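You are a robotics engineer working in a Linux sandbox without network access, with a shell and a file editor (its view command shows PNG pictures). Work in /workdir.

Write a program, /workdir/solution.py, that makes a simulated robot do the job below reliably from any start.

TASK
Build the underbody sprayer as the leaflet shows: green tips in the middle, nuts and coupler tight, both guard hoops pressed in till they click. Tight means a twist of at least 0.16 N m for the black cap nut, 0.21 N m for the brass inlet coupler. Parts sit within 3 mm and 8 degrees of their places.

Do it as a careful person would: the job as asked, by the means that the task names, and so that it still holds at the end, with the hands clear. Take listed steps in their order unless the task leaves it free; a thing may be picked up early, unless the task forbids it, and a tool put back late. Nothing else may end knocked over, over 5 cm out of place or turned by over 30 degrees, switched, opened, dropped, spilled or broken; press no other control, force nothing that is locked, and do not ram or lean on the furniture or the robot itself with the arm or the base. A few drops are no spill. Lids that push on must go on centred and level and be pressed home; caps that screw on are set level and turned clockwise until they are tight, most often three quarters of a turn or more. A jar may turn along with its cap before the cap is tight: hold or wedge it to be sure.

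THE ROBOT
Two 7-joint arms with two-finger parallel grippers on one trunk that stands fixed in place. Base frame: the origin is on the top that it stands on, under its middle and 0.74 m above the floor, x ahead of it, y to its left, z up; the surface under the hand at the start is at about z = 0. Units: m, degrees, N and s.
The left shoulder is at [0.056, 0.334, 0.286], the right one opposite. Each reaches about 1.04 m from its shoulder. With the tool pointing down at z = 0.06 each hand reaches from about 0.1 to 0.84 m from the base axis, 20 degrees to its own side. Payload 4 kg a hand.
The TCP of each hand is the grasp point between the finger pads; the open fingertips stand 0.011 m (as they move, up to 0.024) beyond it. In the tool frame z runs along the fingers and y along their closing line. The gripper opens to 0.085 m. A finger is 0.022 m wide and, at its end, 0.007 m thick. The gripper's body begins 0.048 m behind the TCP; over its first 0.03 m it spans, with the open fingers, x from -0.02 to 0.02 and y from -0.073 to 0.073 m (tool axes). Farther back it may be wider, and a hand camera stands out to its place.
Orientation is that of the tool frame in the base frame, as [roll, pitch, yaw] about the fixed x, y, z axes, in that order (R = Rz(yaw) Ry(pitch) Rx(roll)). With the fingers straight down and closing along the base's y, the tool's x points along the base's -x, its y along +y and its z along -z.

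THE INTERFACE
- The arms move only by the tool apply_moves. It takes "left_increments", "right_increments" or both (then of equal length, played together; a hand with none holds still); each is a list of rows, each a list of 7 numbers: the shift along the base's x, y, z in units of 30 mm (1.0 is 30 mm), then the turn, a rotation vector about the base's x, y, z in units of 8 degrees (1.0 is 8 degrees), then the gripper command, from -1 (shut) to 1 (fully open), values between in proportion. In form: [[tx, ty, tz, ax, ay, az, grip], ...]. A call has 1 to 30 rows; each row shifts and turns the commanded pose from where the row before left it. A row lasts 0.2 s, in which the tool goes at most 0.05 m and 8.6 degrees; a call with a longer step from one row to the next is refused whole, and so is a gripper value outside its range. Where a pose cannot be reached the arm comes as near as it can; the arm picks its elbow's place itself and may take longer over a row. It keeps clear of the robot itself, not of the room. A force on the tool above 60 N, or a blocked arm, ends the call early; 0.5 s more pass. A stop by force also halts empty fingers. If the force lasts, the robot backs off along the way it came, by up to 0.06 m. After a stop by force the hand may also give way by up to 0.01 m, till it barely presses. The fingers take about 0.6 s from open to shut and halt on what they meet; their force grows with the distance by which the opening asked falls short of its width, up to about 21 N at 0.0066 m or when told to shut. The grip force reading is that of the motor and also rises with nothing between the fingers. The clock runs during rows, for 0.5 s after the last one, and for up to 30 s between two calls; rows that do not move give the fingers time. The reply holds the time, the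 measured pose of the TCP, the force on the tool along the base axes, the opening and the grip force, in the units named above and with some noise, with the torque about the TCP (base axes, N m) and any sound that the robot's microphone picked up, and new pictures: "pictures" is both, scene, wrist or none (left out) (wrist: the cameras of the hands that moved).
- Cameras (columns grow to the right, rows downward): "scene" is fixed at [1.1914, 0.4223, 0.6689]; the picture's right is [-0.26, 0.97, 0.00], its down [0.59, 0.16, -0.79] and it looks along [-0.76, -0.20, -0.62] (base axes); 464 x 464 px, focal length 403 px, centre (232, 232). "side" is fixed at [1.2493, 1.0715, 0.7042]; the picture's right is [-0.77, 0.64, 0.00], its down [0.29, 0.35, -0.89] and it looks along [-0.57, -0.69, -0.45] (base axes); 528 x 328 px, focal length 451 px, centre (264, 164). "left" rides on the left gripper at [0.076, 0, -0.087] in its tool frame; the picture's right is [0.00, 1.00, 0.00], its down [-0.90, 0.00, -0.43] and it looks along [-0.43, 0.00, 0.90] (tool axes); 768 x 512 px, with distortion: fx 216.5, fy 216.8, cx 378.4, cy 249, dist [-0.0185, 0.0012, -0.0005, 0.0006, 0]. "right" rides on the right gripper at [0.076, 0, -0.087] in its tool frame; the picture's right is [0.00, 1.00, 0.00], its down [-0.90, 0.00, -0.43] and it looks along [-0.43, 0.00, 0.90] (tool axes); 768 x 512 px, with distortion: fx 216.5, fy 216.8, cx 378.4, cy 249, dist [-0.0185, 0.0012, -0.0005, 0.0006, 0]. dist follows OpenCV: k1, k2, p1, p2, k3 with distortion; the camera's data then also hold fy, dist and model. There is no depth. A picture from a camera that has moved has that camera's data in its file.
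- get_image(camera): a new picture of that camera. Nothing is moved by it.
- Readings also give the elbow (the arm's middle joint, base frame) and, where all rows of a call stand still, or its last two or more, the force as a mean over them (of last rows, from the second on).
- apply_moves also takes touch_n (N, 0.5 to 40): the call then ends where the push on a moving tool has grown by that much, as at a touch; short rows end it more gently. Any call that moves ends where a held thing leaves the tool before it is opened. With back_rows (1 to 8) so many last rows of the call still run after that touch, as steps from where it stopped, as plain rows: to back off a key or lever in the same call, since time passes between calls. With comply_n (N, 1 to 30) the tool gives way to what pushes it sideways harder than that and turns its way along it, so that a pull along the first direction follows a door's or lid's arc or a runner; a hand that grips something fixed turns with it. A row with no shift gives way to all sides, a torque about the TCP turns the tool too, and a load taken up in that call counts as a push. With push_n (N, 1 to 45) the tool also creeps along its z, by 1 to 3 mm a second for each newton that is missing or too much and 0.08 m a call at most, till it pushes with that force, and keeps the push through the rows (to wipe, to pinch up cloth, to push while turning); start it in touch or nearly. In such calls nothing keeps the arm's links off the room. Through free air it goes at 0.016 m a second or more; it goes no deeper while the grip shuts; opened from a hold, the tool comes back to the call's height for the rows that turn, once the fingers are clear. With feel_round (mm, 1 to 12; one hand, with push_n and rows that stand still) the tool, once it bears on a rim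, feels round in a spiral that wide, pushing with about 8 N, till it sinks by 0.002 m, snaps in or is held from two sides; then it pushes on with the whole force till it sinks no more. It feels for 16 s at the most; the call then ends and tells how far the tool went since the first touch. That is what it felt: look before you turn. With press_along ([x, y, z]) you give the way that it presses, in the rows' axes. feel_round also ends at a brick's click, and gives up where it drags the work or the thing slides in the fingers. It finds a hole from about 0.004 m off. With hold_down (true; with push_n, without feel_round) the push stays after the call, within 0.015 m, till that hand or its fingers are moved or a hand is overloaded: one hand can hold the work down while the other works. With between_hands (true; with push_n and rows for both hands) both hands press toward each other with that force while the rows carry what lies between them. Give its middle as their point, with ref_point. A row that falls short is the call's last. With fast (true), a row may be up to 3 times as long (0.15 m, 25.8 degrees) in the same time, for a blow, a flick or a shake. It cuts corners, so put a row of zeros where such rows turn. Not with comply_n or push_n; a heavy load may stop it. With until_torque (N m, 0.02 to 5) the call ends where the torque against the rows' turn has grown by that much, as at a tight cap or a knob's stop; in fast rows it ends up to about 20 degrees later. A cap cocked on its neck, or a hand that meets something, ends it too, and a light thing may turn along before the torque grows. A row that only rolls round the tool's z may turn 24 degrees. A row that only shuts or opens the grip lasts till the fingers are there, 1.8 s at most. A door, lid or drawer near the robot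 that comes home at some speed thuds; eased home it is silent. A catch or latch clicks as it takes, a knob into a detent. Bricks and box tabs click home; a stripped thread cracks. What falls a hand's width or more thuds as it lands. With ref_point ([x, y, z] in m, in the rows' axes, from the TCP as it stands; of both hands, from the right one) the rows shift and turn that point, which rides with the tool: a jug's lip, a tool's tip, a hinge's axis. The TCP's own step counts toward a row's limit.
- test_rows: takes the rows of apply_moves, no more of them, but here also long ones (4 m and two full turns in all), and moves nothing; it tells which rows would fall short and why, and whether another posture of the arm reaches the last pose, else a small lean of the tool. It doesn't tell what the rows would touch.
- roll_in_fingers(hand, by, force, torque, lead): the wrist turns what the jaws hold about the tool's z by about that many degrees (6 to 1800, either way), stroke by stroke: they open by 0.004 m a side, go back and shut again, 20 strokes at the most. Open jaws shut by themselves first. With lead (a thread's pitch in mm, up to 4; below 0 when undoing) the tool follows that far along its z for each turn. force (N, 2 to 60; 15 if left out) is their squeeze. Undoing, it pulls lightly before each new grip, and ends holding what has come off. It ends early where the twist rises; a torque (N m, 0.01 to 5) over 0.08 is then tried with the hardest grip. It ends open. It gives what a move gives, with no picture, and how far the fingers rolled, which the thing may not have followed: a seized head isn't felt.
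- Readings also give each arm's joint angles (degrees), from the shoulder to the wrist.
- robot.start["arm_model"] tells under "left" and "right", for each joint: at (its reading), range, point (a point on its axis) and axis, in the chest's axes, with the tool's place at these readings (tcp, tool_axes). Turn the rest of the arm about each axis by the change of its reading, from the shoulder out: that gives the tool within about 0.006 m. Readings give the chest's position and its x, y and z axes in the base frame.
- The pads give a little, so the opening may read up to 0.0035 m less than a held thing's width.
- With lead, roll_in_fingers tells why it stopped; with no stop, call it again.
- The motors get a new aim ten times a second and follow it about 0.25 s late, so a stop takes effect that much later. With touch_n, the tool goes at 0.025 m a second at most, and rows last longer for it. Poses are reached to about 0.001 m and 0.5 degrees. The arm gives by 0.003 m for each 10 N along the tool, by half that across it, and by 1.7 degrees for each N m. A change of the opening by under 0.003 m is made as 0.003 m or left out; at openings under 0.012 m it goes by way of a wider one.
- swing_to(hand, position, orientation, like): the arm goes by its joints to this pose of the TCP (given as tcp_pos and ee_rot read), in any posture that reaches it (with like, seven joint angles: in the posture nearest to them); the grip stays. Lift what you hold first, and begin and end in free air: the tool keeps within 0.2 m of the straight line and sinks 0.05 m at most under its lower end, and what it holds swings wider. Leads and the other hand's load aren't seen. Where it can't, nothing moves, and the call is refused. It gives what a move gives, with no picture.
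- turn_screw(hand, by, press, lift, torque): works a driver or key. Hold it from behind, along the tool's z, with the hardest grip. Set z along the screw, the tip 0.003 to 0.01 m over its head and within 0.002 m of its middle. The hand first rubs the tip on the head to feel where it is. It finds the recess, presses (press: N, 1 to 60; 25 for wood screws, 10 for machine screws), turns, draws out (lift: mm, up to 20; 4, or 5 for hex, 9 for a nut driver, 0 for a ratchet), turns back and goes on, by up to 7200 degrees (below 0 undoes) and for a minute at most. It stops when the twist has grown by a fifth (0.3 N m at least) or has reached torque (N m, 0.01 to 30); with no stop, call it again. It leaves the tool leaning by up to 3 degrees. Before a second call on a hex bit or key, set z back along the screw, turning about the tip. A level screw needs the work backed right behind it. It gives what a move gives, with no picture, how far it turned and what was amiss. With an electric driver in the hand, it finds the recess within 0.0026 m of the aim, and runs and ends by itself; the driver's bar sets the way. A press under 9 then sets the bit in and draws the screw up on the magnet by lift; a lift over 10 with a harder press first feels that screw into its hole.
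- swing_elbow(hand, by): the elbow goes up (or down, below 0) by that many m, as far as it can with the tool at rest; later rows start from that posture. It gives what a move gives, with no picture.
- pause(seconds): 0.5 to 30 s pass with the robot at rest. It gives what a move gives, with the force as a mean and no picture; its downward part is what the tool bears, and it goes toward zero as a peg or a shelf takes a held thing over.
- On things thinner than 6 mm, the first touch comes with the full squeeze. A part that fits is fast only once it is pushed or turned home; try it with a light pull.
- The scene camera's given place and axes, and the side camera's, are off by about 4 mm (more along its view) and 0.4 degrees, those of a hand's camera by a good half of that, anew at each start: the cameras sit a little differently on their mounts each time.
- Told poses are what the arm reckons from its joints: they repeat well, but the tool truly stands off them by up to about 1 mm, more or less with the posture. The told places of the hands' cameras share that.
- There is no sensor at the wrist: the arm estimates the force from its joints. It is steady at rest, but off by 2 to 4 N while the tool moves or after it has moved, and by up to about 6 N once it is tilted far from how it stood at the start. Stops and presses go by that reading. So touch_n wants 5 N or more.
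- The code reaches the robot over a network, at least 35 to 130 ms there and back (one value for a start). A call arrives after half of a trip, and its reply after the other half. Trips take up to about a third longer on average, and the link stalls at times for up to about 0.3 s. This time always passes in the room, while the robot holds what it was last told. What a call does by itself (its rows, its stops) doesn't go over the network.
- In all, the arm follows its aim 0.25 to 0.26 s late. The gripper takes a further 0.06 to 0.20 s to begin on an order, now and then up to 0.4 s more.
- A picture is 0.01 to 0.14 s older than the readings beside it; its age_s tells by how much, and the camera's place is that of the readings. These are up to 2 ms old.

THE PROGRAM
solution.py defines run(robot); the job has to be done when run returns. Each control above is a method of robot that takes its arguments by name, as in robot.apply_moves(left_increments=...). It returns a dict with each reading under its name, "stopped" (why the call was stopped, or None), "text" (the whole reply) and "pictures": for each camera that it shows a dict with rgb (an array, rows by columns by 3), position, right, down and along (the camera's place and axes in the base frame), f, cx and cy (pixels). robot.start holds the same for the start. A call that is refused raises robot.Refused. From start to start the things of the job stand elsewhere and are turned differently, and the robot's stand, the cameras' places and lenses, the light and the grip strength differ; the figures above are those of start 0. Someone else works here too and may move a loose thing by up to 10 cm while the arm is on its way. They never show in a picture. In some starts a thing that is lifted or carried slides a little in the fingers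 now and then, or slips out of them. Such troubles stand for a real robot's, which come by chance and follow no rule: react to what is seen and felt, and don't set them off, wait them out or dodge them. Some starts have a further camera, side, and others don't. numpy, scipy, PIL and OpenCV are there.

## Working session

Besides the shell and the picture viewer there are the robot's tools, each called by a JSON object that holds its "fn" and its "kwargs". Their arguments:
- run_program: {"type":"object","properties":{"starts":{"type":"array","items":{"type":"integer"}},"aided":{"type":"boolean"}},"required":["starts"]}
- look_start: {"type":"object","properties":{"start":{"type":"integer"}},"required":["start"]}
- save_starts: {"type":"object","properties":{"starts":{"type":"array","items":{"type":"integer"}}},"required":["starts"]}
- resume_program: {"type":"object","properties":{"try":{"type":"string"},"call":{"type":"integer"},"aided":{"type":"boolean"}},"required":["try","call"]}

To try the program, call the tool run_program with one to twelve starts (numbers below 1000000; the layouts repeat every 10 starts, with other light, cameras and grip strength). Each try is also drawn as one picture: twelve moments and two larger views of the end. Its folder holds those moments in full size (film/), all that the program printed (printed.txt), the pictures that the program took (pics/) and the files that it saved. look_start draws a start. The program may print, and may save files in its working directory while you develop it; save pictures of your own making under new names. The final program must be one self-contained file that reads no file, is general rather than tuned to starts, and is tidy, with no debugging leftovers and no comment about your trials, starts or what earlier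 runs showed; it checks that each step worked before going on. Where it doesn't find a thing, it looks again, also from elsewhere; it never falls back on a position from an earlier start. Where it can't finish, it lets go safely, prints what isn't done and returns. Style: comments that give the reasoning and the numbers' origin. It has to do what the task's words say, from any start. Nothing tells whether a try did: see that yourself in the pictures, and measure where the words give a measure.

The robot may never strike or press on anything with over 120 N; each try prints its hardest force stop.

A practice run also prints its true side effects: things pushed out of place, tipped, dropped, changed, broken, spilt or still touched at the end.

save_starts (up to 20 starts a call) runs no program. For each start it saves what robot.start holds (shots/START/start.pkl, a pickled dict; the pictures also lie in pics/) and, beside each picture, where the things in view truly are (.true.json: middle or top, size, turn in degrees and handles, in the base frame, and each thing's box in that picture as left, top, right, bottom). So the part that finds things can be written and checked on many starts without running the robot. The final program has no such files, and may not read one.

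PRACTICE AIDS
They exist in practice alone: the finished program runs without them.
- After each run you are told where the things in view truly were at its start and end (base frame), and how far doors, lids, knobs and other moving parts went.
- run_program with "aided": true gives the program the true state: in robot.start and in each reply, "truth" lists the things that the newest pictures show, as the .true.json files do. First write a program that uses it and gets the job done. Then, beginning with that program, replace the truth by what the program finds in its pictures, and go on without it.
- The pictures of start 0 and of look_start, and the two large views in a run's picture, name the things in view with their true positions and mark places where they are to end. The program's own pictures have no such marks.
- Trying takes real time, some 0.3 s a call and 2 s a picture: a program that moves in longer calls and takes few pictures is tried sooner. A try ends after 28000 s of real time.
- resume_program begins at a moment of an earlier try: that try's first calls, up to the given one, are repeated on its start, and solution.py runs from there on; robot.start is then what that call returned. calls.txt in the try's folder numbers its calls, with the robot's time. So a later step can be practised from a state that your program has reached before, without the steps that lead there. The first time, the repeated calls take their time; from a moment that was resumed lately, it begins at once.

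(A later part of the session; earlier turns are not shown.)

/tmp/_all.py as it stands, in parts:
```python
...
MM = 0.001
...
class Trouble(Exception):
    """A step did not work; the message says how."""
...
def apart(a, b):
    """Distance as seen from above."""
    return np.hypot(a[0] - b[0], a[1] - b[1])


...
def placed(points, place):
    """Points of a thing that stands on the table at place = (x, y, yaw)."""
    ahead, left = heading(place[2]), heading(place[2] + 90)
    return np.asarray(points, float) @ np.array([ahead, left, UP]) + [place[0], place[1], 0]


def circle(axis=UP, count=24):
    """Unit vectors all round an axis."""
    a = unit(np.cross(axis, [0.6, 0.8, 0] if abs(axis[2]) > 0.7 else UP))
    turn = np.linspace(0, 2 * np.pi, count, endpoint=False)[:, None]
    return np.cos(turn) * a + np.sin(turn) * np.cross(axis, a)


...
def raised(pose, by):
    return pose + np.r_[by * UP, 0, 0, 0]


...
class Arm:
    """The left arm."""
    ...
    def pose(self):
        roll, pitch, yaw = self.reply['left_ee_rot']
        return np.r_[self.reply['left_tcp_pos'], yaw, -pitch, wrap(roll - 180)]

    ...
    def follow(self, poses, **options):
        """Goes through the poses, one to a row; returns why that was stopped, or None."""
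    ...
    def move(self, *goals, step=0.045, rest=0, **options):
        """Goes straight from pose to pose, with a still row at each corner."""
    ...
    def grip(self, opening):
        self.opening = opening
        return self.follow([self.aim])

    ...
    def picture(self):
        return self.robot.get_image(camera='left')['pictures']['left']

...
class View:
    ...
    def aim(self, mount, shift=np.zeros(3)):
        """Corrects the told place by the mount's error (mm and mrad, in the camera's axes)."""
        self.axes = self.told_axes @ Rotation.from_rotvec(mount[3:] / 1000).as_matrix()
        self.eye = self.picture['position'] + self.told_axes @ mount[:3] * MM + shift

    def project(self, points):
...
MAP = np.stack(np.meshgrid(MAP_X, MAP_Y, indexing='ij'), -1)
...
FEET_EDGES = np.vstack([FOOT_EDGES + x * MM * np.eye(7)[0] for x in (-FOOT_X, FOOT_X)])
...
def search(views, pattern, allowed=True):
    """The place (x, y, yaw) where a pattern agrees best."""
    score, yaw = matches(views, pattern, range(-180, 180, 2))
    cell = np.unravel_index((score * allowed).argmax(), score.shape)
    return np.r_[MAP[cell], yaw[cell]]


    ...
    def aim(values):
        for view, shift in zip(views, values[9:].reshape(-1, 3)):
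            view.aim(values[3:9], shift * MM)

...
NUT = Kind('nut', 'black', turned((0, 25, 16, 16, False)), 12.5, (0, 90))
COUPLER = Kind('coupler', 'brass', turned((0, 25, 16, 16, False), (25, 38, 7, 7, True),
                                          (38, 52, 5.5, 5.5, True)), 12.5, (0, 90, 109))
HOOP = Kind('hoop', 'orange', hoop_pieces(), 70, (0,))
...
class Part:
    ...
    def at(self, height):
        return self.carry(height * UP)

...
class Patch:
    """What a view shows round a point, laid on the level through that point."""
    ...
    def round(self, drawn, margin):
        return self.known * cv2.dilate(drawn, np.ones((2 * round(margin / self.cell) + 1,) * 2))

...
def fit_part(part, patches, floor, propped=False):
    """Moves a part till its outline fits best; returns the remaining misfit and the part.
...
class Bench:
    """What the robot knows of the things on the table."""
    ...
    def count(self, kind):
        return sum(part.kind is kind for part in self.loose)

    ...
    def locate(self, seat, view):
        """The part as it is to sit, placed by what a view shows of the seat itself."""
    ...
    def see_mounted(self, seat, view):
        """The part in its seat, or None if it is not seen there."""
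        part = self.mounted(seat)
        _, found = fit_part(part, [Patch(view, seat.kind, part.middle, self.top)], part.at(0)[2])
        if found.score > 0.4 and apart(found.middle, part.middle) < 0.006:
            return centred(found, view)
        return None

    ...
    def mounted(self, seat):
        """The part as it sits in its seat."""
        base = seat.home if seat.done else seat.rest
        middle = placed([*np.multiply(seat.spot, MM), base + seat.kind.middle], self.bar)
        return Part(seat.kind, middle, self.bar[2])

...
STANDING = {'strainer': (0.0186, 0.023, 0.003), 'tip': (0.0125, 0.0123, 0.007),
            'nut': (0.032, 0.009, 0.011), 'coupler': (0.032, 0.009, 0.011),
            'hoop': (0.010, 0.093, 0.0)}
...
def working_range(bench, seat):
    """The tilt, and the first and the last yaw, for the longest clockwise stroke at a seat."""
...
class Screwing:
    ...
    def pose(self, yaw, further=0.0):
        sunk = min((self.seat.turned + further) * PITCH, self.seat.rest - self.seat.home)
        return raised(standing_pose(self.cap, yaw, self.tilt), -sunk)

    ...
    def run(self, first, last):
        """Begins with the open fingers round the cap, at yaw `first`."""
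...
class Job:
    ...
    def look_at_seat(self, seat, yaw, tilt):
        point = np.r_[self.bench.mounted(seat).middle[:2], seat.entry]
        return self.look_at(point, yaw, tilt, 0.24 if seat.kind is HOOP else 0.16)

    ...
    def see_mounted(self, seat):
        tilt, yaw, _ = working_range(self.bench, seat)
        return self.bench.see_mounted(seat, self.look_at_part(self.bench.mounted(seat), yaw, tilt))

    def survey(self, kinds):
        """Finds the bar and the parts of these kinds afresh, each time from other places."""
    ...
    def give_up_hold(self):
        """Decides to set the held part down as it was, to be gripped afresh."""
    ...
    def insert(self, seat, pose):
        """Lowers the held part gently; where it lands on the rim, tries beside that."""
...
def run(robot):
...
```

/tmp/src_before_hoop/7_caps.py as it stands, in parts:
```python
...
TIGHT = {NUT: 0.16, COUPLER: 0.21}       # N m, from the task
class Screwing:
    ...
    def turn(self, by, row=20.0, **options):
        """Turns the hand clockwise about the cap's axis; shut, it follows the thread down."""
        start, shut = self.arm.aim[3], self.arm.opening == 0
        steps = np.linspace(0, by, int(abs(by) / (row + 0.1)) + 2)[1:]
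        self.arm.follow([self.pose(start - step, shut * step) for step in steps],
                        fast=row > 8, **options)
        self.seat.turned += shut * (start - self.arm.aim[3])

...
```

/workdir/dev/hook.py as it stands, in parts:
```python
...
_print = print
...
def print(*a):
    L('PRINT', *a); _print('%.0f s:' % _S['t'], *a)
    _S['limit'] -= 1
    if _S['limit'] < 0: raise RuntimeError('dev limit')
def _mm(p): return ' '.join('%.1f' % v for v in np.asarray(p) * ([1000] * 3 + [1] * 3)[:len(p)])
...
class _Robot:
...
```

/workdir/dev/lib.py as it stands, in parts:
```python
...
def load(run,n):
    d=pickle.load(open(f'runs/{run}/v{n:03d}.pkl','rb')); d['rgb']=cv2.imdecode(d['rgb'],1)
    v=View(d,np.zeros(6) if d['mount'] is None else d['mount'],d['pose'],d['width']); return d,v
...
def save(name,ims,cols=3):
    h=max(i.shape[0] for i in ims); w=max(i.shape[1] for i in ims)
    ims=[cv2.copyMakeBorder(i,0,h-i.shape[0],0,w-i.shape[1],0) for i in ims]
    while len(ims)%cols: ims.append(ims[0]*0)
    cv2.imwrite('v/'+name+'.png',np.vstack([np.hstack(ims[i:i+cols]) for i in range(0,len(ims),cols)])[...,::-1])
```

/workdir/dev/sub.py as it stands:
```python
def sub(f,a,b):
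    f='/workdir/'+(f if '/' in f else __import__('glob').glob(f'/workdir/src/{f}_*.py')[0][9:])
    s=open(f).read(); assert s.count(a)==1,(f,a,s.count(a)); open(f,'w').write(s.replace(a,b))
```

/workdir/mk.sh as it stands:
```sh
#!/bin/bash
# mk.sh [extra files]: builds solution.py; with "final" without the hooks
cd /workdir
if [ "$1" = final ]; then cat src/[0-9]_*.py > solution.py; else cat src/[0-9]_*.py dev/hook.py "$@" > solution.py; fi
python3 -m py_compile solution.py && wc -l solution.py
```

```bash
cd /workdir; cat > dev/t_ins.py <<'E'
import re,glob,sys,numpy as np
for f in sorted(sum([glob.glob(f'runs/{p}_start*/log.txt') for p in sys.argv[1:]],[])):
    L=open(f).read().split('\n')
    for i,l in enumerate(L):
        if re.search('PUT (black|brass)',l):
            q=next((k for k in range(i,len(L)) if 'INSERTED' in L[k] or 'PRINT' in L[k]),None)
            if 'INSERTED True' not in L[q]: continue
            S=[(x,[float(v) for v in re.search(r' p \[(.*?)\]',x).group(1).split()]) for x in L[i:q] if "'touch_n': 6" in x or 'push_n' in x]
            rest=S[-1][1][2]-float(re.search(r'above rest (\S+)',L[q]).group(1))
            if len(S)>1 or S[-1][1][2]-rest>1.5:
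                t=next(re.search(r'turned (\d+)',x).group(1) for x in L[q:]+['DONE turned 0'] if 'DONE' in x)
                print(f[5:16],l[11:38].ljust(28),' '.join('%s %.1f (%.1f)'%('F' if 'feel' in x else 'p' if 'push' in x else 't',p[2]-rest,np.hypot(p[0]-S[0][1][0],p[1]-S[0][1][1])) for x,p in S),'turned',t)
E
python3 dev/t_ins.py 015 018 023
```

```text
015_start40 black nut (-46, -12)         t 1.7 (0.0) turned 1229
015_start40 black nut (46, -12)          t 2.7 (0.0) p 0.9 (0.7) turned 1258
015_start40 black nut (132, -12)         t 2.0 (0.0) turned 1179
015_start43 black nut (-46, -12)         t 1.9 (0.0) turned 1280
015_start43 black nut (46, -12)          t 2.2 (0.0) turned 1270
015_start43 black nut (132, -12)         t 1.9 (0.0) turned 1274
015_start44 black nut (-46, -12)         t 2.2 (0.0) turned 1148
015_start44 black nut (-132, -12)        t 2.4 (0.0) turned 1241
015_start45 black nut (46, -12)          t 2.0 (0.0) turned 1255
015_start45 black nut (-132, -12)        t 2.8 (0.0) p 0.1 (0.8) turned 1229
015_start46 black nut (-46, -12)         t 2.7 (0.0) p 0.2 (0.6) turned 1249
015_start46 black nut (46, -12)          t 2.6 (0.0) p 0.3 (0.2) turned 1235
015_start46 black nut (132, -12)         t 3.1 (0.0) p 0.4 (0.8) turned 1246
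015_start49 black nut (132, -12)         t 2.2 (0.0) turned 1234
018_start52 black nut (132, -12)         t 3.5 (0.0) p 3.0 (0.4) F -0.3 (2.5) turned 1232
018_start52 black nut (-46, -12)         t 3.3 (0.0) p 2.7 (0.6) F -0.5 (3.5) turned 1142
018_start52 black nut (-132, -12)        t 4.2 (0.0) p 4.1 (0.3) F -0.1 (6.9) turned 1232
018_start55 black nut (132, -12)         t 2.8 (0.0) p 0.4 (0.4) turned 1242
018_start55 black nut (46, -12)          t 2.8 (0.0) p 0.6 (0.3) turned 1232
018_start55 black nut (-46, -12)         t 3.2 (0.0) p 0.9 (0.8) turned 1229
018_start55 black nut (-132, -12)        t 3.4 (0.0) p 0.5 (0.6) turned 1230
018_start56 black nut (-132, -12)        t 3.7 (0.0) p 3.0 (0.7) F -0.5 (6.2) turned 1145
018_start56 black nut (-46, -12)         t 2.2 (0.0) turned 1224
018_start56 black nut (46, -12)          t 3.0 (0.0) p 0.2 (0.9) turned 1233
018_start56 black nut (132, -12)         t 1.9 (0.0) turned 1234
018_start58 black nut (-132, -12)        t 3.3 (0.0) p 0.5 (0.8) turned 1197
018_start59 black nut (-46, -12)         t 2.7 (0.0) p 0.4 (0.1) turned 1247
023_start60 black nut (132, -12)         t 2.2 (0.0) turned 1145
023_start61 black nut (46, -12)          t 3.1 (0.0) p 0.5 (0.4) turned 1236
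023_start62 black nut (46, -12)          t 3.0 (0.0) p 0.9 (0.1) turned 1235
023_start62 black nut (-132, -12)        t 4.1 (0.0) p 0.9 (1.2) turned 1238
023_start63 black nut (-132, -12)        t 2.4 (0.0) turned 1145
023_start63 black nut (-46, -12)         t 2.6 (0.0) p 0.2 (0.5) turned 1185
023_start66 black nut (-132, -12)        t 2.5 (0.0) p 0.0 (0.4) turned 1225
023_start66 black nut (-46, -12)         t 3.8 (0.0) p 2.9 (0.7) F -0.5 (7.5) turned 1231
023_start67 black nut (-132, -12)        t 2.3 (0.0) turned 1190
023_start67 black nut (-46, -12)         t 3.0 (0.0) p 2.7 (0.1) F -2.3 (7.1) turned 0
023_start68 black nut (-132, -12)        t 4.0 (0.0) p 3.9 (0.5) F 0.1 (2.3) turned 1235
023_start69 black nut (132, -12)         t 1.9 (0.0) turned 1145
```

```bash
cd /workdir; cat > dev/t_empty.py <<'E'
exec(open('dev/lib.py').read())
import re,collections
R=collections.defaultdict(list)
for f in sorted(sum([glob.glob(f'runs/{p}_start*/log.txt') for p in sys.argv[1:]],[])):
    L=open(f).read().split('\n'); run=f.split('/')[1]
    for i,l in enumerate(L):
        m=re.search(r'PUT (\w+ \w+) \((.*), (.*)\)',l)
        if not m: continue
        V=[(k,int(L[k].split()[-1])) for k in range(i,min(i+40,len(L))) if 'VIEW' in L[k]][:2]
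        for which,(k,n) in zip(('empty','filled'),V):
            if which=='filled' and not any('INSERTED True' in x for x in L[i:k]): continue
            d,v=load(run,n); b=Bench(); b.bar=d['bar']; b.top=np.ones(MAP.shape[:2],np.uint8)
            seat=next(s for s in b.seats if s.kind.name==m.group(1) and s.spot==(int(m.group(2)),int(m.group(3))))
            part=b.mounted(seat)
            _,fd=fit_part(part,[Patch(v,seat.kind,part.middle,b.top)],part.at(0)[2])
            R[seat.kind.name,which].append((round(fd.score,2),round(1000*apart(fd.middle,part.middle)),run[-2:],n))
for k in sorted(R):
    r=sorted(R[k],reverse=k[1]=='empty'); print(k,len(r),[(float(a),*b) for a,*b in r[:5]])
E
python3 dev/t_empty.py 018 023
```

```text
('black nut', 'empty') 88 [(0.74, 1, '67', 159), (0.74, 1, '67', 87), (0.74, 1, '67', 69), (0.74, 0, '67', 227), (0.74, 0, '67', 209)]
('black nut', 'filled') 78 [(0.68, 1, '60', 55), (0.7, 1, '50', 47), (0.7, 1, '53', 53), (0.7, 1, '54', 47), (0.7, 1, '55', 47)]
('blue strainer', 'empty') 81 [(0.0, 0, '69', 30), (0.0, 0, '69', 22), (0.0, 0, '69', 18), (0.0, 0, '69', 10), (0.0, 0, '68', 26)]
('blue strainer', 'filled') 80 [(0.76, 1, '66', 23), (0.77, 0, '57', 19), (0.79, 0, '55', 15), (0.79, 0, '55', 19), (0.79, 0, '60', 23)]
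('brass coupler', 'empty') 20 [(0.04, 0, '61', 90), (0.03, 1, '64', 86), (0.03, 0, '53', 82), (0.02, 1, '66', 82), (0.02, 0, '57', 83)]
('brass coupler', 'filled') 19 [(0.75, 0, '58', 101), (0.77, 1, '50', 77), (0.77, 1, '62', 87), (0.78, 1, '63', 85), (0.78, 1, '64', 87)]
('green tip', 'empty') 40 [(0.0, 1, '68', 46), (0.0, 1, '67', 34), (0.0, 1, '66', 46), (0.0, 1, '62', 34), (0.0, 1, '60', 50)]
('green tip', 'filled') 40 [(0.84, 1, '62', 31), (0.84, 1, '62', 35), (0.84, 1, '68', 47), (0.87, 0, '52', 35), (0.87, 1, '68', 35)]
('orange hoop', 'empty') 38 [(0.23, 1, '68', 99), (0.21, 2, '65', 95), (0.18, 6, '69', 104), (0.18, 1, '60', 101), (0.18, 1, '57', 100)]
('orange hoop', 'filled') 38 [(0.38, 9, '57', 101), (0.78, 1, '64', 104), (0.79, 1, '55', 103), (0.84, 1, '66', 93), (0.85, 1, '62', 104)]
('red strainer', 'empty') 20 [(0.0, 0, '69', 14), (0.0, 0, '68', 10), (0.0, 0, '67', 22), (0.0, 0, '66', 26), (0.0, 0, '65', 26)]
('red strainer', 'filled') 20 [(0.77, 0, '52', 27), (0.77, 1, '62', 15), (0.78, 0, '54', 27), (0.78, 0, '55', 27), (0.78, 1, '66', 27)]
('yellow tip', 'empty') 40 [(0.25, 7, '57', 42), (0.24, 7, '67', 42), (0.09, 3, '61', 30), (0.08, 3, '54', 42), (0.07, 3, '69', 38)]
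('yellow tip', 'filled') 40 [(0.53, 1, '57', 43), (0.64, 1, '67', 43), (0.64, 2, '66', 35), (0.65, 1, '64', 51), (0.66, 2, '66', 31)]
```

```bash
cd /workdir; grep -v "edges\|VIEW" runs/023_start61/log.txt | awk '$1+0>=880 && $1+0<=1000' | sed -e 's/ apply//' -e "s/'//g" -e 's/ J \[[^]]*\] ez [0-9.]*//' -e 's/  */ /g' | cut -c1-210 | head -70;  for r in 60 64; do grep -E "TAKE|blue strainer \[|PRINT" runs/023_start$r/log.txt | awk '$1+0<100' | cut -c1-100; done
```

```text
 880.2 #544 1 {fast: True} p [278.4 191.5 100.2 38.8 -0.1 0.2] F [-1.2, -0.4, 0.4] Mz 0.06 w 31.9 
 881.0 #545 1 {fast: True} p [278.4 191.5 100.2 36.1 -0.1 0.2] F [-0.9, 0.1, 0.5] Mz 0.1 w 31.9 
 881.0 FEEL mean 0.02 peak 0.02 zero 0.08 sd 0.07 turned 930
 883.7 #546 8 {fast: True, until_torque: 0.3} p [278.4 191.4 99.3 -114.2 -0.4 0.3] F [-2.5, 2.3, -0.2] Mz 0.05 w 31.9 
 884.7 #547 1 p [279.3 190.8 99.9 -114.0 -0.2 0.0] F [-0.2, 0.2, 0.0] Mz 0.0 w 41.2 
 887.0 #548 8 {fast: True} p [279.0 190.7 99.9 46.6 -0.1 0.1] F [-1.0, 1.2, 0.0] Mz -0.01 w 41.2 
 888.2 #549 1 p [278.3 191.0 99.9 46.0 -0.1 0.3] F [-3.2, 2.8, 0.4] Mz 0.07 w 30.8 
 889.0 #550 1 {fast: True} p [278.2 191.0 99.8 44.6 -0.1 0.2] F [-2.8, 2.5, -0.4] Mz 0.46 w 31.2 
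 889.7 #551 1 {fast: True} p [278.3 191.2 99.8 41.9 -0.1 0.3] F [-1.2, 1.9, 1.1] Mz 0.54 w 31.5 
 890.5 #552 1 {fast: True} p [278.6 191.4 99.8 39.1 -0.1 0.3] F [-0.2, 2.9, 0.6] Mz 0.51 w 31.5 
 891.3 #553 1 {fast: True} p [278.5 191.2 99.7 36.5 -0.0 0.3] F [-1.0, 1.8, 1.2] Mz 0.43 w 31.9 
 892.1 #554 1 {fast: True} p [278.6 191.4 99.7 33.9 -0.0 0.2] F [0.2, 1.9, 1.5] Mz 0.42 w 31.9 
 892.9 #555 1 {fast: True} p [278.7 191.5 99.7 31.5 -0.0 0.2] F [-0.3, 1.4, 1.3] Mz 0.48 w 31.9 
 893.6 #556 1 {fast: True} p [278.8 191.5 99.7 29.1 0.1 0.2] F [-0.1, 1.9, 2.0] Mz 0.39 w 31.9 
 894.4 #557 1 {fast: True} p [278.8 191.4 99.7 26.3 0.1 0.2] F [-1.2, 1.1, 1.5] Mz 0.25 w 31.5 
 895.2 #558 1 {fast: True} p [278.8 191.4 99.7 24.1 0.1 0.2] F [-1.6, 1.6, 1.5] Mz 0.36 w 31.5 
 896.0 #559 1 {fast: True} p [279.0 191.5 99.7 21.5 0.1 0.2] F [-0.7, 0.3, 0.8] Mz 0.33 w 31.5 
 896.7 #560 1 {fast: True} p [278.8 191.3 99.7 18.6 0.2 0.2] F [-1.4, 0.9, -0.6] Mz 0.26 w 31.2 
 897.5 #561 1 {fast: True} p [279.0 191.4 99.7 16.8 -0.1 0.2] F [-0.5, 0.9, -0.4] Mz 0.59 w 30.8 
 897.5 FEEL mean 0.34 peak 0.43 zero 0.08 sd 0.07 turned 1110
 899.1 #562 5 {fast: False} p [278.7 191.0 99.6 -18.3 -0.0 0.2] F [-1.3, 1.6, -1.1] Mz 0.45 w 31.5 
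 900.1 #563 1 p [278.7 191.0 99.6 -18.8 -0.0 0.2] F [-1.3, 1.5, -1.5] Mz 0.08 w 39.5 
 901.6 #564 5 p [278.4 191.3 149.7 -18.8 -0.0 0.2] F [-1.3, 0.7, 0.4] Mz 0.0 w 39.5 
 901.6 DONE black nut (132, -12) turned 1145
 904.0 #565 9 p [377.9 181.6 202.2 -74.9 -0.2 -0.1] F [-0.8, 1.9, -0.6] Mz -0.01 w 84.7 
 908.7 #567 20 p [375.8 170.2 202.8 65.1 -0.1 -0.1] F [1.4, 1.6, 1.5] Mz 0.09 w 85.1 
 911.6 #569 10 p [380.8 175.6 196.5 -0.1 4.8 0.3] F [-1.2, 1.0, 0.0] Mz 0.03 w 85.1 
 911.6 best 160 [ 0.4108 0.1791 -180.0417] [] share 0.64
 911.6 SURVEY bar [ 0.4108 0.1791 -180.0417] tray [ 0.7191 0.1687 359.7911] leaflet [ 0.313 -0.013 -176. ] mount [-0.6895 1.6056 -0.8078 -3.8157 2.6188 0.409 ]
 911.6 brass coupler [575.7 50.3 15.9] yaw 111 tilt 90 score 0.91
 911.6 TAKE brass coupler [575.7 50.3 15.9] yaw 111 tilt 90 score 0.91 pose [571.8 60.2 27.7 -68.6 42.0 0.0] open 42.0 cost 4.9 -> brass coupler [496.0 296.0 12.5] yaw -155 tilt 0 score 0.00 tool [ 25. -48. 0.]
 916.7 #571 15 p [560.7 87.9 87.4 -68.5 21.2 0.0] F [0.8, 0.3, 1.7] Mz 0.05 w 42.4 
 916.7 REPLAN brass coupler [575.7 50.3 15.9] yaw 111 tilt 90 score 0.91 pose [571.8 60.2 27.7 -68.6 42.0 0.0] open 42.0 cost 4.9 -> brass coupler [496.0 296.0 12.5] yaw -155 tilt 0 score 0.00 tool [ 25. -48. 0
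 919.0 #573 4 p [571.4 60.0 73.3 -68.7 41.9 0.0] F [0.2, 0.1, 2.2] Mz 0.03 w 42.4 
 919.0 identify brass coupler [575.8 50.7 15.9] yaw 112 tilt 90 score 0.86
 919.0 REPLAN brass coupler [575.8 50.7 15.9] yaw 112 tilt 90 score 0.91 pose [571.9 60.6 27.7 -68.4 42.0 0.0] open 42.0 cost 4.9 -> brass coupler [496.0 296.0 12.5] yaw -155 tilt 0 score 0.00 tool [ 25. -48. 0
 921.2 #575 1 p [571.3 60.2 72.9 -68.2 41.9 -0.1] F [-0.1, 0.8, 2.4] Mz 0.04 w 42.4 
 923.7 #576 11 {touch_n: 8} p [571.3 59.3 39.0 -68.2 41.7 0.0] F [-0.4, 0.7, 3.7] Mz -0.14 w 42.4 STOP stopped in row 9 (left hand): the force on the tool changed by as much as was asked; the commanded pose now
 923.7 PRINT Trying again: the fingers met something beside the brass coupler.
 925.6 #577 7 p [571.6 60.9 109.0 -68.1 41.8 -0.1] F [-0.4, 1.8, 2.8] Mz -0.19 w 42.4 
 928.0 #578 5 p [572.2 60.6 328.9 -68.1 41.9 -0.2] F [1.8, 0.9, 2.7] Mz -0.04 w 42.4 
 933.0 #579 swing 0 {hand: left, position: [0.35, 0.22, 0.33], orientation: [180, 0, 0], like: [20, 2, 0, 102, 0, 76, -20]} p [350.0 220.4 328.7 -0.3 0.2 0.0] F [-0.5, 2.1, 0.1] Mz 0.24 w 42.4 
 936.6 #580 11 p [433.9 167.0 204.5 -74.7 0.1 0.1] F [-1.5, 1.7, -0.9] Mz 0.05 w 85.1 
 941.3 #582 20 p [432.2 155.7 204.2 65.0 -0.4 0.0] F [-1.2, 1.9, -0.7] Mz 0.09 w 85.1 
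 944.0 #584 10 p [436.8 161.0 197.6 0.2 4.8 0.2] F [-1.0, 1.5, -0.9] Mz 0.13 w 85.1 
 944.0 best 160 [ 0.411 0.1794 -180.0112] [] share 0.63
 946.9 #586 8 p [661.6 5.7 143.1 -13.4 7.9 -0.2] F [-0.8, 1.0, -0.6] Mz 0.19 w 85.1 
 948.7 #588 5 p [661.0 159.4 144.1 -8.0 8.2 0.0] F [-0.4, 1.2, 0.2] Mz 0.03 w 85.1 
 950.5 #590 5 p [660.9 303.0 143.6 -1.5 8.1 -0.2] F [-1.0, 1.2, -0.6] Mz 0.11 w 85.1 
 950.5 best 270 [ 0.7195 0.169 -0.2605] [] share 0.69
 950.5 SURVEY bar [ 0.411 0.1794 -180.0112] tray [ 0.7195 0.169 -0.2605] leaflet [ 0.313 -0.013 -176. ] mount [-0.6895 1.6056 -0.8078 -3.8157 2.6188 0.409 ]
 950.5 brass coupler [576.0 50.1 15.9] yaw 111 tilt 90 score 0.89
 950.5 TAKE brass coupler [576.0 50.1 15.9] yaw 111 tilt 90 score 0.89 pose [572.1 60.0 27.7 -68.5 42.0 0.0] open 42.0 cost 4.9 -> brass coupler [496.0 296.0 12.5] yaw -155 tilt 0 score 0.00 tool [ 25. -48. 0.]
 957.7 #592 15 p [561.4 86.5 87.7 -68.3 20.8 0.1] F [0.7, 0.6, 0.3] Mz 0.17 w 41.6 
 957.7 REPLAN brass coupler [576.0 50.1 15.9] yaw 111 tilt 90 score 0.89 pose [572.1 60.0 27.7 -68.5 42.0 0.0] open 42.0 cost 4.9 -> brass coupler [496.0 296.0 12.5] yaw -155 tilt 0 score 0.00 tool [ 25. -48. 0
 959.9 #594 4 p [572.8 59.0 73.1 -68.4 41.8 -0.3] F [0.3, 1.3, 2.2] Mz 0.05 w 41.6 
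 959.9 identify brass coupler [575.9 50.8 15.9] yaw 112 tilt 90 score 0.87
 959.9 REPLAN brass coupler [575.9 50.8 15.9] yaw 112 tilt 90 score 0.89 pose [572.0 60.7 27.7 -68.4 42.0 0.0] open 42.0 cost 4.9 -> brass coupler [496.0 296.0 12.5] yaw -155 tilt 0 score 0.00 tool [ 25. -48. 0
 962.0 #596 1 p [572.8 60.5 73.1 -68.3 41.8 -0.3] F [0.6, 1.2, 2.9] Mz 0.01 w 41.6 
 964.8 #597 11 {touch_n: 8} p [572.9 59.9 28.2 -68.8 41.6 0.4] F [2.0, -1.7, 5.4] Mz 0.15 w 41.6 
 966.3 #598 1 p [572.7 59.7 27.3 -68.5 41.8 0.2] F [1.9, -0.8, 2.9] Mz -0.05 w 31.9 
 968.5 #599 8 p [572.2 60.4 72.5 -68.4 42.2 0.2] F [0.7, -0.1, 0.2] Mz -0.13 w 31.9 
 968.5 SETDOWN brass coupler [496.0 296.0 12.5] yaw -155 tilt 0 score 0.00
 974.9 #600 28 p [506.2 301.0 66.3 25.0 -48.1 0.2] F [-0.1, 1.2, 1.8] Mz 0.19 w 31.9 
 977.0 #601 8 {touch_n: 8} p [506.1 300.7 29.7 25.0 -48.1 0.3] F [-0.5, 0.4, 4.0] Mz 0.27 w 31.9 
 979.7 #602 11 {touch_n: 5} p [506.3 300.8 23.8 24.9 -48.1 0.2] F [-0.3, 0.8, 5.3] Mz 0.27 w 31.9 STOP stopped in row 10 (left hand): the force on the tool changed by as much as was asked; the commanded pose no
 981.2 #603 1 p [506.3 300.8 23.7 24.9 -48.1 0.2] F [0.0, 0.8, 4.4] Mz 0.25 w 40.5 
 982.8 #604 5 p [506.3 301.0 68.9 24.9 -48.0 0.2] F [1.4, -0.7, 2.7] Mz -0.24 w 40.5 
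 982.8 TAKE brass coupler [496.0 296.0 12.5] yaw -155 tilt 0 score 0.00 pose [496.0 296.0 31.9 -10.0 0.0 0.0] open 42.0 cost 0.0 for (0, 46)
 986.4 #605 14 p [420.6 308.6 85.4 -10.2 0.2 -0.1] F [-1.0, -0.2, 1.4] Mz 0.15 w 40.5 
  35.4     blue strainer [764.3 245.8 31.5] yaw 0 tilt 0 score 0.86
  35.4     blue strainer [775.0 190.7 31.5] yaw 0 tilt 0 score 0.84
  35.4     blue strainer [664.0 332.1 27.5] yaw 0 tilt 0 score 0.88
  35.4     blue strainer [766.2 335.2 27.5] yaw 0 tilt 0 score 0.88
  35.4 TAKE blue strainer [766.2 335.2 27.5] yaw 0 tilt 0 score 0.88 pose [766.2 335.2 46.8 0.0 0.0 
  50.7 REPLAN blue strainer [766.2 334.8 27.5] yaw 0 tilt 0 score 0.88 pose [766.2 334.8 46.8 0.0 0.
  52.5 identify blue strainer [766.2 334.8 27.5] yaw 0 tilt 0 score 0.39
  52.5 PRINT Trying again: the blue strainer is not where it was.
  72.0 identify blue strainer [793.3 350.2 27.5] yaw 0 tilt 0 score 0.88
  72.0     blue strainer [793.3 350.2 27.5] yaw 0 tilt 0 score 0.88
  72.0     blue strainer [764.3 245.9 31.5] yaw 0 tilt 0 score 0.87
  72.0     blue strainer [775.0 190.7 31.5] yaw 0 tilt 0 score 0.87
  72.0     blue strainer [664.1 332.1 27.5] yaw 0 tilt 0 score 0.89
  72.0 TAKE blue strainer [664.1 332.1 27.5] yaw 0 tilt 0 score 0.89 pose [664.1 332.1 46.8 0.0 0.0 
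  84.7 REPLAN blue strainer [664.3 331.9 27.5] yaw 0 tilt 0 score 0.89 pose [664.3 331.9 46.8 0.0 0.
  86.3 identify blue strainer [664.1 331.9 27.5] yaw 0 tilt 0 score 0.86
  96.3 LOCATE blue strainer [521.5 219.6 83.0] yaw -180 tilt 0 score 0.00 off bar model -0.2 -0.3 0.
  35.3     blue strainer [634.0 320.6 27.5] yaw 0 tilt 0 score 0.91
  35.3     blue strainer [768.1 134.1 31.5] yaw 0 tilt 0 score 0.87
  35.3     blue strainer [786.7 337.6 27.5] yaw 0 tilt 0 score 0.89
  35.3     blue strainer [749.4 255.8 31.5] yaw 0 tilt 0 score 0.88
  35.3 TAKE blue strainer [634.0 320.6 27.5] yaw 0 tilt 0 score 0.91 pose [634.0 320.6 46.8 0.0 0.0 
  51.3 REPLAN blue strainer [634.0 320.6 27.5] yaw 0 tilt 0 score 0.91 pose [634.0 320.6 46.8 0.0 0.
  53.1 identify blue strainer [634.9 314.9 10.0] yaw 102 tilt 83 score 0.32
  53.1 PRINT Trying again: the blue strainer is not where it was.
  73.2     blue strainer [767.8 134.2 31.5] yaw 0 tilt 0 score 0.90
  73.2     blue strainer [786.2 337.4 27.5] yaw 0 tilt 0 score 0.91
  73.2     blue strainer [749.1 255.8 31.5] yaw 0 tilt 0 score 0.88
  73.2     blue strainer [714.7 351.2 27.5] yaw 0 tilt 0 score 0.87
  73.2 TAKE blue strainer [714.7 351.2 27.5] yaw 0 tilt 0 score 0.87 pose [714.7 351.2 46.8 0.0 0.0 
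  86.1 REPLAN blue strainer [714.9 350.9 27.5] yaw 0 tilt 0 score 0.87 pose [714.9 350.9 46.8 0.0 0.
  87.7 identify blue strainer [714.9 351.0 27.5] yaw 0 tilt 0 score 0.85
  97.9 LOCATE blue strainer [535.7 154.4 83.0] yaw -9 tilt 0 score 0.00 off bar model -0.2 -0.1 0.0
```

```bash
cd /workdir; cat > /tmp/e7.py <<'E'
def run(robot):
    r = _Robot(robot); arm = Arm(r)
    def bar():
        t = [t for t in robot.get_image(camera='scene')['truth'] if t['name'] == 'spray bar'] 
        return t and (t[0]['centre'], t[0].get('yaw', t[0].get('turn')))
    p = np.array([.4581, .0817, .0999, -16., 0, 0]); arm.opening = .041
    _print([ (k) for k in robot.get_image(camera='scene')['truth'][0]], bar())
    for bear in 0, 2, 0, 2, -1, 2, 3, 0:
        p[3] = 45; arm.move(p); arm.grip(0); z = arm.twist
        q = raised(p, -bear * MM); T = []; F = []
        for k in range(12):
            q = q - [0, 0, 0, 5, 0, 0]; arm.follow([q]); T.append(arm.twist - z); F.append(arm.reply['left_ft_force'][2])
        zz = arm.pose[2]
        arm.grip(.041)
        _print('bear', bear, 'T', ' '.join('%2.0f' % (100 * t) for t in T), 'Fz', ' '.join('%.0f' % t for t in F), 'z %.1f' % (zz * 1000), bar())
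E
./mk.sh /tmp/e7.py; sed -n 366,368p runs/023_start66/calls.txt
```

```text
1758 solution.py
366 602.6 s apply_moves
367 604.3 s apply_moves
368 605.8 s apply_moves
```

{"fn": "resume_program", "kwargs": {"try": "023_start66", "call": 367, "aided": true}}

```text
start 66: the program ran to its end; ended at 715 s after 130 calls; force stops 0; side effects: none; picture: runs/024_start66/film.png
truly, at the start (base frame, m): spray bar middle [0.416, 0.072, 0.039], turned 176.0 degrees; blue strainer middle [0.706, 0.33, 0.016], turned 89.0 degrees; yellow spray tip middle [0.646, 0.341, 0.011], turned 131.0 degrees; blue strainer middle [0.778, 0.222, 0.02], turned -90.0 degrees; green spray tip middle [0.739, 0.242, 0.012], turned 155.0 degrees; blue strainer middle [0.778, 0.17, 0.02], turned -90.0 degrees; green spray tip middle [0.722, 0.119, 0.016], turned -90.0 degrees; blue strainer middle [0.762, 0.132, 0.02], turned -152.0 degrees; yellow spray tip middle [0.722, 0.17, 0.016], turned -90.0 degrees; red strainer middle [0.776, 0.091, 0.02], turned 32.0 degrees; black cap nut middle [0.666, 0.274, 0.017], turned -90.0 degrees; black cap nut middle [0.666, 0.222, 0.017], turned -90.0 degrees; black cap nut middle [0.666, 0.17, 0.017], turned -90.0 degrees; black cap nut middle [0.666, 0.118, 0.017], turned -90.0 degrees; brass inlet coupler middle [0.707, 0.091, 0.02], turned 123.0 degrees; orange guard hoop middle [0.153, 0.158, 0.053], turned -171.0 degrees
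truly, at the end (base frame, m): spray bar middle [0.412, 0.095, 0.039], turned 148.0 degrees; blue strainer middle [0.531, 0.036, 0.07], turned 29.0 degrees; yellow spray tip middle [0.531, 0.036, 0.091], turned 71.0 degrees; blue strainer middle [0.458, 0.081, 0.07], turned -140.0 degrees; green spray tip middle [0.38, 0.13, 0.091], turned 95.0 degrees; blue strainer middle [0.38, 0.131, 0.071], turned -148.0 degrees; green spray tip middle [0.458, 0.081, 0.091], turned -74.0 degrees; blue strainer middle [0.307, 0.175, 0.071], turned 148.0 degrees; yellow spray tip middle [0.306, 0.175, 0.091], turned -159.0 degrees; red strainer middle [0.388, 0.057, 0.071], turned -18.0 degrees; black cap nut middle [0.666, 0.275, 0.017], turned -90.0 degrees; black cap nut middle [0.53, 0.036, 0.08], turned -155.0 degrees; black cap nut middle [0.666, 0.17, 0.017], turned -90.0 degrees; black cap nut middle [0.458, 0.081, 0.08], turned -160.0 degrees; brass inlet coupler middle [0.705, 0.094, 0.02], turned 121.0 degrees; orange guard hoop middle [0.153, 0.158, 0.053], turned -171.0 degrees
['name', 'centre', 'size', 'yaw', 'tilt', 'foot_top_z'] ([0.414, 0.094, 0.039], 149.0)
bear 0 T 86 49 31 18 -14 75 67 60 48 21  9 68 Fz -2 -1 -2 -2 -3 0 1 -0 -2 -2 -1 -1 z 100.2 ([0.414, 0.095, 0.039], 149.0)
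bear 2 T 39 28 21 19 -5 20 48 29 36 11 -4 -3 Fz 2 2 1 0 2 1 2 1 1 1 -0 1 z 98.6 ([0.413, 0.095, 0.039], 149.0)
bear 0 T 44 36 26 15  6 13 47 53 30 17 12 -14 Fz -1 0 -2 -2 -2 -1 -2 -0 -1 -1 -5 -3 z 99.7 ([0.414, 0.095, 0.039], 149.0)
bear 2 T 44 45 19 23 34 -2 39 73 24 41 30  7 Fz 4 3 2 2 1 1 2 1 2 2 0 -2 z 98.1 ([0.413, 0.095, 0.039], 149.0)
bear -1 T 64 85 47 82 59 36 32 85 73 64 70 63 Fz -1 -2 -3 -4 -4 -3 -1 -2 -1 -1 -2 -1 z 100.8 ([0.412, 0.095, 0.039], 148.0)
bear 2 T 41 93 75 69 59 41 43 83 76 53 59 59 Fz 2 4 3 3 0 2 4 2 4 3 1 -1 z 98.3 ([0.412, 0.095, 0.039], 148.0)
bear 3 T  8 47 47 49 40  9  7 54 81 70 40 51 Fz 5 4 6 4 2 3 3 4 4 1 0 3 z 97.5 ([0.412, 0.095, 0.039], 148.0)
bear 0 T -27 42 42 37  3 18 -11 36 36 44 17 13 Fz -2 -1 -2 -2 -1 -2 -1 -1 -1 -1 -2 -1 z 99.1 ([0.412, 0.095, 0.039], 148.0)
```

```bash
cd /workdir; ls runs/023_start66/film; grep VIEW runs/023_start66/log.txt | awk '$1+0>480 && $1+0<612'; cat > /tmp/v1.py <<'E'
exec(open('dev/lib.py').read())
ims=[]
for n in sys.argv[1:]:
    d,v=load('023_start66',int(n)); im=v.picture['rgb'].copy()
    for q in v.project(placed(FEET_EDGES[:,:3],d['bar'])): cv2.circle(im,tuple(int(x) for x in q),1,(255,0,0),-1)
    ims.append(im)
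save('a',ims,2)
E
python3 /tmp/v1.py $(grep VIEW runs/023_start66/log.txt | awk '$1+0>487 && $1+0<612 {print $3}' | tail -4)
```

```text
00_0s.png
01_56s.png
02_97s.png
03_139s.png
04_195s.png
05_272s.png
06_382s.png
07_542s.png
08_746s.png
09_876s.png
10_1028s.png
11_1167s.png
 486.7 VIEW 57
 518.9 VIEW 58
```

View /workdir/v/a.png

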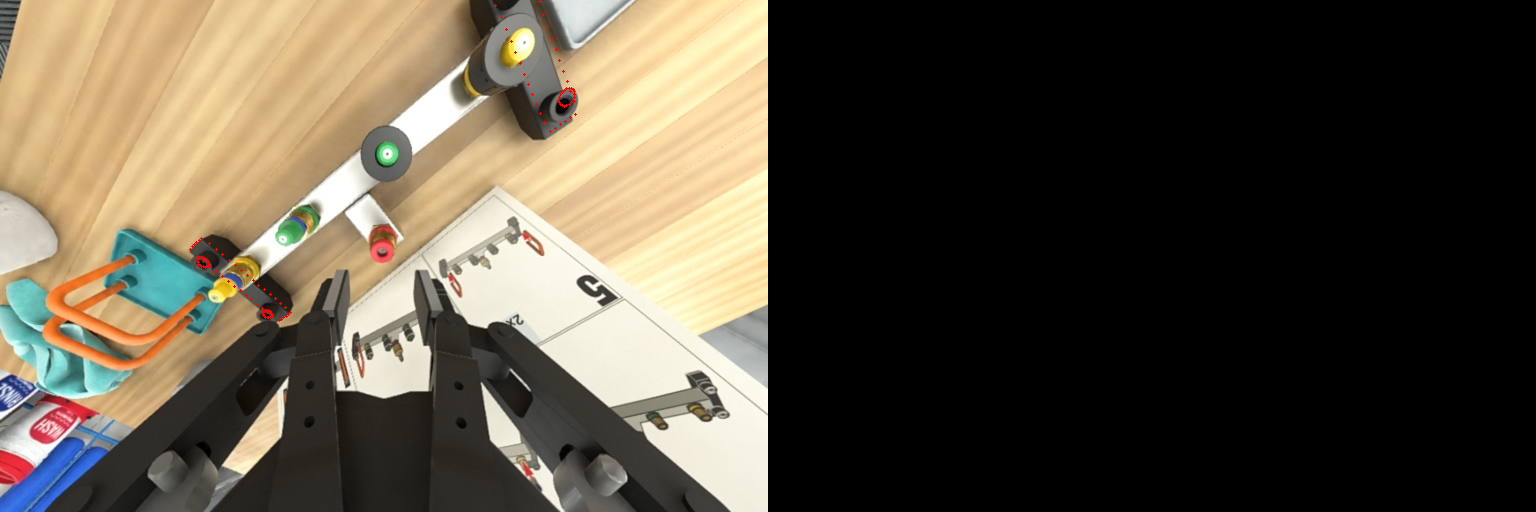

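```bash
cd /workdir; cat > /tmp/e7.py <<'E'
def run(robot):
    r = _Robot(robot); arm = Arm(r); arm.opening = 0
    def bar(tag):
        t = [t for t in robot.get_image(camera='scene')['truth'] if t['name'] == 'spray bar'] 
        _print(tag, _mm(arm.pose), 'Mz', arm.twist, 'F', arm.reply['left_ft_force'], t and (t[0]['centre'], t[0]['yaw'], t[0]['tilt']), arm.reply['stopped'] and 'STOP')
    bar('start')
    p = arm.aim
    arm.follow([p - [0, 0, 0, s, 0, 0] for s in np.linspace(0, 150.3, 9)[1:]], fast=True, until_torque=.3); bar('stroke')
    arm.grip(.041); bar('open')
    p = np.array([.4588, .0816, .0999, 47.9, 0, 0])
    arm.follow(list(np.linspace(arm.aim, p, 6)[1:]), fast=True); bar('back')
    arm.grip(0); bar('shut')
    for k in range(12):
        p = p - [0, 0, 0, 2.5, 0, 0]; arm.follow([p], fast=True)
        if k % 2: bar('feel')
    arm.follow([p - [0, 0, 0, s, 0, 0] for s in np.linspace(0, 35, 6)[1:]]); bar('last')
E
./mk.sh /tmp/e7.py
```

```text
1759 solution.py
```

{"fn": "resume_program", "kwargs": {"try": "023_start66", "call": 349, "aided": true}}

```text
start 66: the program ran to its end; ended at 603 s after 29 calls; force stops 0; side effects: bar nut3 is still touched; picture: runs/025_start66/film.png
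truly, at the start (base frame, m): spray bar middle [0.416, 0.072, 0.039], turned 176.0 degrees; blue strainer middle [0.706, 0.33, 0.016], turned 89.0 degrees; yellow spray tip middle [0.646, 0.341, 0.011], turned 131.0 degrees; blue strainer middle [0.778, 0.222, 0.02], turned -90.0 degrees; green spray tip middle [0.739, 0.242, 0.012], turned 155.0 degrees; blue strainer middle [0.778, 0.17, 0.02], turned -90.0 degrees; green spray tip middle [0.722, 0.119, 0.016], turned -90.0 degrees; blue strainer middle [0.762, 0.132, 0.02], turned -152.0 degrees; yellow spray tip middle [0.722, 0.17, 0.016], turned -90.0 degrees; red strainer middle [0.776, 0.091, 0.02], turned 32.0 degrees; black cap nut middle [0.666, 0.274, 0.017], turned -90.0 degrees; black cap nut middle [0.666, 0.222, 0.017], turned -90.0 degrees; black cap nut middle [0.666, 0.17, 0.017], turned -90.0 degrees; black cap nut middle [0.666, 0.118, 0.017], turned -90.0 degrees; brass inlet coupler middle [0.707, 0.091, 0.02], turned 123.0 degrees; orange guard hoop middle [0.153, 0.158, 0.053], turned -171.0 degrees
truly, at the end (base frame, m): spray bar middle [0.412, 0.075, 0.039], turned 173.0 degrees; blue strainer middle [0.545, 0.071, 0.07], turned 54.0 degrees; yellow spray tip middle [0.545, 0.071, 0.091], turned 95.0 degrees; blue strainer middle [0.46, 0.082, 0.07], turned -112.0 degrees; green spray tip middle [0.369, 0.093, 0.091], turned 120.0 degrees; blue strainer middle [0.368, 0.093, 0.071], turned -123.0 degrees; green spray tip middle [0.46, 0.082, 0.091], turned -44.0 degrees; blue strainer middle [0.283, 0.103, 0.071], turned 173.0 degrees; yellow spray tip middle [0.283, 0.103, 0.091], turned -135.0 degrees; red strainer middle [0.406, 0.03, 0.071], turned 7.0 degrees; black cap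 nut middle [0.666, 0.275, 0.017], turned -90.0 degrees; black cap nut middle [0.545, 0.071, 0.08], turned -130.0 degrees; black cap nut middle [0.666, 0.17, 0.017], turned -90.0 degrees; black cap nut middle [0.459, 0.081, 0.08], turned -123.0 degrees; brass inlet coupler middle [0.705, 0.094, 0.02], turned 121.0 degrees; orange guard hoop middle [0.153, 0.158, 0.053], turned -171.0 degrees
start 458.0 84.3 97.6 38.2 -0.4 0.2 Mz 0.12 F [-1.4, 2.2, -0.3] ([0.411, 0.076, 0.039], 176.0, 0) None
stroke 458.2 84.5 97.2 -34.6 -0.2 0.3 Mz 0.13 F [0.5, 2.7, -0.6] ([0.411, 0.076, 0.039], 176.0, 0) STOP
open 458.2 84.5 97.2 -33.8 -0.2 0.3 Mz 0.05 F [0.7, 1.0, -2.7] ([0.411, 0.076, 0.039], 176.0, 0) None
back 458.5 81.1 99.9 48.7 -0.0 0.0 Mz -0.05 F [0.4, 1.6, -2.0] ([0.411, 0.076, 0.039], 176.0, 0) None
shut 457.2 82.2 99.2 48.7 -0.1 0.2 Mz 0.01 F [-1.3, 2.3, -2.3] ([0.412, 0.075, 0.039], 176.0, 0) None
feel 457.7 81.7 99.2 44.4 0.2 0.2 Mz 0.51 F [-1.0, 1.4, -0.3] ([0.412, 0.075, 0.039], 176.0, 0) None
feel 459.0 81.8 99.1 39.0 0.3 0.1 Mz 0.29 F [1.6, 0.2, -1.4] ([0.413, 0.075, 0.039], 175.0, 0) None
feel 457.6 81.3 99.0 34.3 0.1 -0.1 Mz 0.47 F [0.5, 1.8, -1.1] ([0.413, 0.075, 0.039], 175.0, 0) None
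feel 458.0 81.8 99.1 29.2 -0.0 0.1 Mz 0.3 F [-2.4, 1.5, -2.1] ([0.413, 0.075, 0.039], 175.0, 0) None
feel 457.7 81.8 99.2 24.1 -0.0 0.1 Mz 0.23 F [-1.8, 1.1, -0.3] ([0.413, 0.075, 0.039], 175.0, 0) None
feel 458.0 82.1 99.6 19.5 -0.0 0.1 Mz 0.39 F [-2.1, 1.6, -1.2] ([0.413, 0.075, 0.039], 175.0, 0) None
last 457.8 81.9 100.0 -16.2 0.1 0.1 Mz 0.39 F [-2.9, 1.5, -2.6] ([0.412, 0.075, 0.039], 173.0, 0) None
```

```bash
cd /workdir; python3 - <<'E'
import sys
sys.path.insert(0,'dev')
from sub import sub
sub('7','''TIGHT = {NUT: 0.16, COUPLER: 0.21}       # N m, from the task
''','''TIGHT = {NUT: 0.16, COUPLER: 0.21}       # N m, from the task
AMPLE = 0.45                             # twice that; at about 0.6 the bar would turn along
''')
sub('7','''        """Turns the hand clockwise about the cap's axis; shut, it follows the thread down."""
        start, shut = self.arm.aim[3], self.arm.opening == 0
        steps = np.linspace(0, by, int(abs(by) / (row + 0.1)) + 2)[1:]
        self.arm.follow([self.pose(start - step, shut * step) for step in steps],
                        fast=row > 8, **options)
''','''        """Turns the hand clockwise about the cap's axis.

        Shut, it follows the thread and bears down by 2 mm, some 5 N, which steadies the bar.
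        """
        start, shut = self.arm.aim[3], self.arm.opening == 0
        steps = np.linspace(0, by, int(abs(by) / (row + 0.1)) + 2)[1:]
        poses = [raised(self.pose(start - step, shut * step), -0.002 * shut) for step in steps]
        self.arm.follow(poses, fast=row > 8, **options)
''')
sub('7','''        """Twists on through 30 degrees; returns the mean and the highest twist that it held.

        One reading is off by up to 0.1 N m, so only means of several count.
        """
        twists = []
        while len(twists) < 12 and (len(twists) != 4 or np.mean(twists) > 0.05):
            self.turn(2.5)
            twists.append(self.arm.twist - np.mean(self.idle))
        return np.mean(twists), np.convolve(twists, np.ones(3) / 3, 'valid').max()
''','''        """Twists on through up to 30 degrees; returns the mean and the highest twist it held.

        One reading is off by up to 0.1 N m, so only means of several count.
        """
        twists, peak = [], 0.0
        while len(twists) < 12 and peak < AMPLE and (len(twists) != 4 or np.mean(twists) > 0.05):
            self.turn(2.5)
            twists.append(self.arm.twist - np.mean(self.idle))
            peak = max(peak, sum(twists[-3:]) / 3)
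        return np.mean(twists), peak
''')
sub('7','''                if peak > TIGHT[seat.kind] and (mean''','''                if peak >= AMPLE:
                    return
                if peak > TIGHT[seat.kind] and (mean''')
sub('8','''        else:
            goal = self.bench.locate(seat, self.look_at_seat(seat, yaw, tilt))
''','''        else:
            view = self.look_at_seat(seat, yaw, tilt)
            if self.bench.see_mounted(seat, view):
                seat.filled = True
                self.give_up_hold()
                raise Trouble(f'the seat has its {seat.kind.name} already')
            goal = self.bench.locate(seat, view)
''')
sub('8','''        tilt, yaw, last = working_range(self.bench, seat)
        part = self.see_mounted(seat)
        if not part:
            seat.filled = False
''','''        part = self.see_mounted(seat)
        if not part:   # putting it in may have dragged the bar
            self.survey(())
            part = self.see_mounted(seat)
        if not part:
            seat.filled = False
''')
sub('8','''        width = STANDING[seat.kind.family][0]
        if seat.kind is HOOP:
            pose = standing''','''        tilt, yaw, last = working_range(self.bench, seat)
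        width = STANDING[seat.kind.family][0]
        if seat.kind is HOOP:
            pose = standing''')
E
cat src/7_caps.py | sed -n 1,75p
```

```text
# ---------------------------------------------------------------- screwing

PITCH = 0.002 / 360                      # of the threads, for each degree
TIGHT = {NUT: 0.16, COUPLER: 0.21}       # N m, from the task
AMPLE = 0.45                             # twice that; at about 0.6 the bar would turn along


class Screwing:
    """Screws a cap down stroke by stroke. It meets its seat after 780 to 1200 degrees.

    There the fingers slip round it, at a twist that rises to about 0.4 N m once in 30 degrees.
    That is tight enough, and too little to strip the thread.
    """

    def __init__(self, arm, seat, cap, tilt):
        self.arm, self.seat, self.cap, self.tilt = arm, seat, cap, tilt
        self.idle = []   # readings of the twist while there is none

    def pose(self, yaw, further=0.0):
        sunk = min((self.seat.turned + further) * PITCH, self.seat.rest - self.seat.home)
        return raised(standing_pose(self.cap, yaw, self.tilt), -sunk)

    def turn(self, by, row=20.0, **options):
        """Turns the hand clockwise about the cap's axis.

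        Shut, it follows the thread and bears down by 2 mm, some 5 N, which steadies the bar.
        """
        start, shut = self.arm.aim[3], self.arm.opening == 0
        steps = np.linspace(0, by, int(abs(by) / (row + 0.1)) + 2)[1:]
        poses = [raised(self.pose(start - step, shut * step), -0.002 * shut) for step in steps]
        self.arm.follow(poses, fast=row > 8, **options)
        self.seat.turned += shut * (start - self.arm.aim[3])

    def feel(self):
        """Twists on through up to 30 degrees; returns the mean and the highest twist it held.

        One reading is off by up to 0.1 N m, so only means of several count.
        """
        twists, peak = [], 0.0
        while len(twists) < 12 and peak < AMPLE and (len(twists) != 4 or np.mean(twists) > 0.05):
            self.turn(2.5)
            twists.append(self.arm.twist - np.mean(self.idle))
            peak = max(peak, sum(twists[-3:]) / 3)
        return np.mean(twists), peak

    def run(self, first, last):
        """Begins with the open fingers round the cap, at yaw `first`."""
        arm, seat, before = self.arm, self.seat, 0.0
        for stroke in range(round(2000 / (first - last))):
            self.idle.append(arm.twist)
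            arm.take_hold(self.cap.kind, STANDING[self.cap.kind.family][0])
            self.idle.append(arm.twist)
            if seat.turned > 700:
                # A cap that runs free takes under 0.03 N m, one on its seat 0.2 in the mean.
                mean, peak = self.feel()
                if peak >= AMPLE:
                    return
                if peak > TIGHT[seat.kind] and (mean > 0.17 or min(mean, before) > 0.1):
                    self.turn(35, row=7)   # makes sure of one whole slip on the seat
                    return
                before = mean
            if stroke == 0:   # pressed, so that the thread takes
                self.turn(min(arm.aim[3] - last, 120), row=7.5, push_n=5)
            elif seat.turned < 600:
                self.turn(arm.aim[3] - last)
            else:
                self.turn(arm.aim[3] - last, until_torque=0.3)
            arm.grip(0.041)
            self.idle.append(arm.twist)
            self.turn(arm.aim[3] - first)
        raise Trouble(f'the {seat.kind.name} does not get tight')
```

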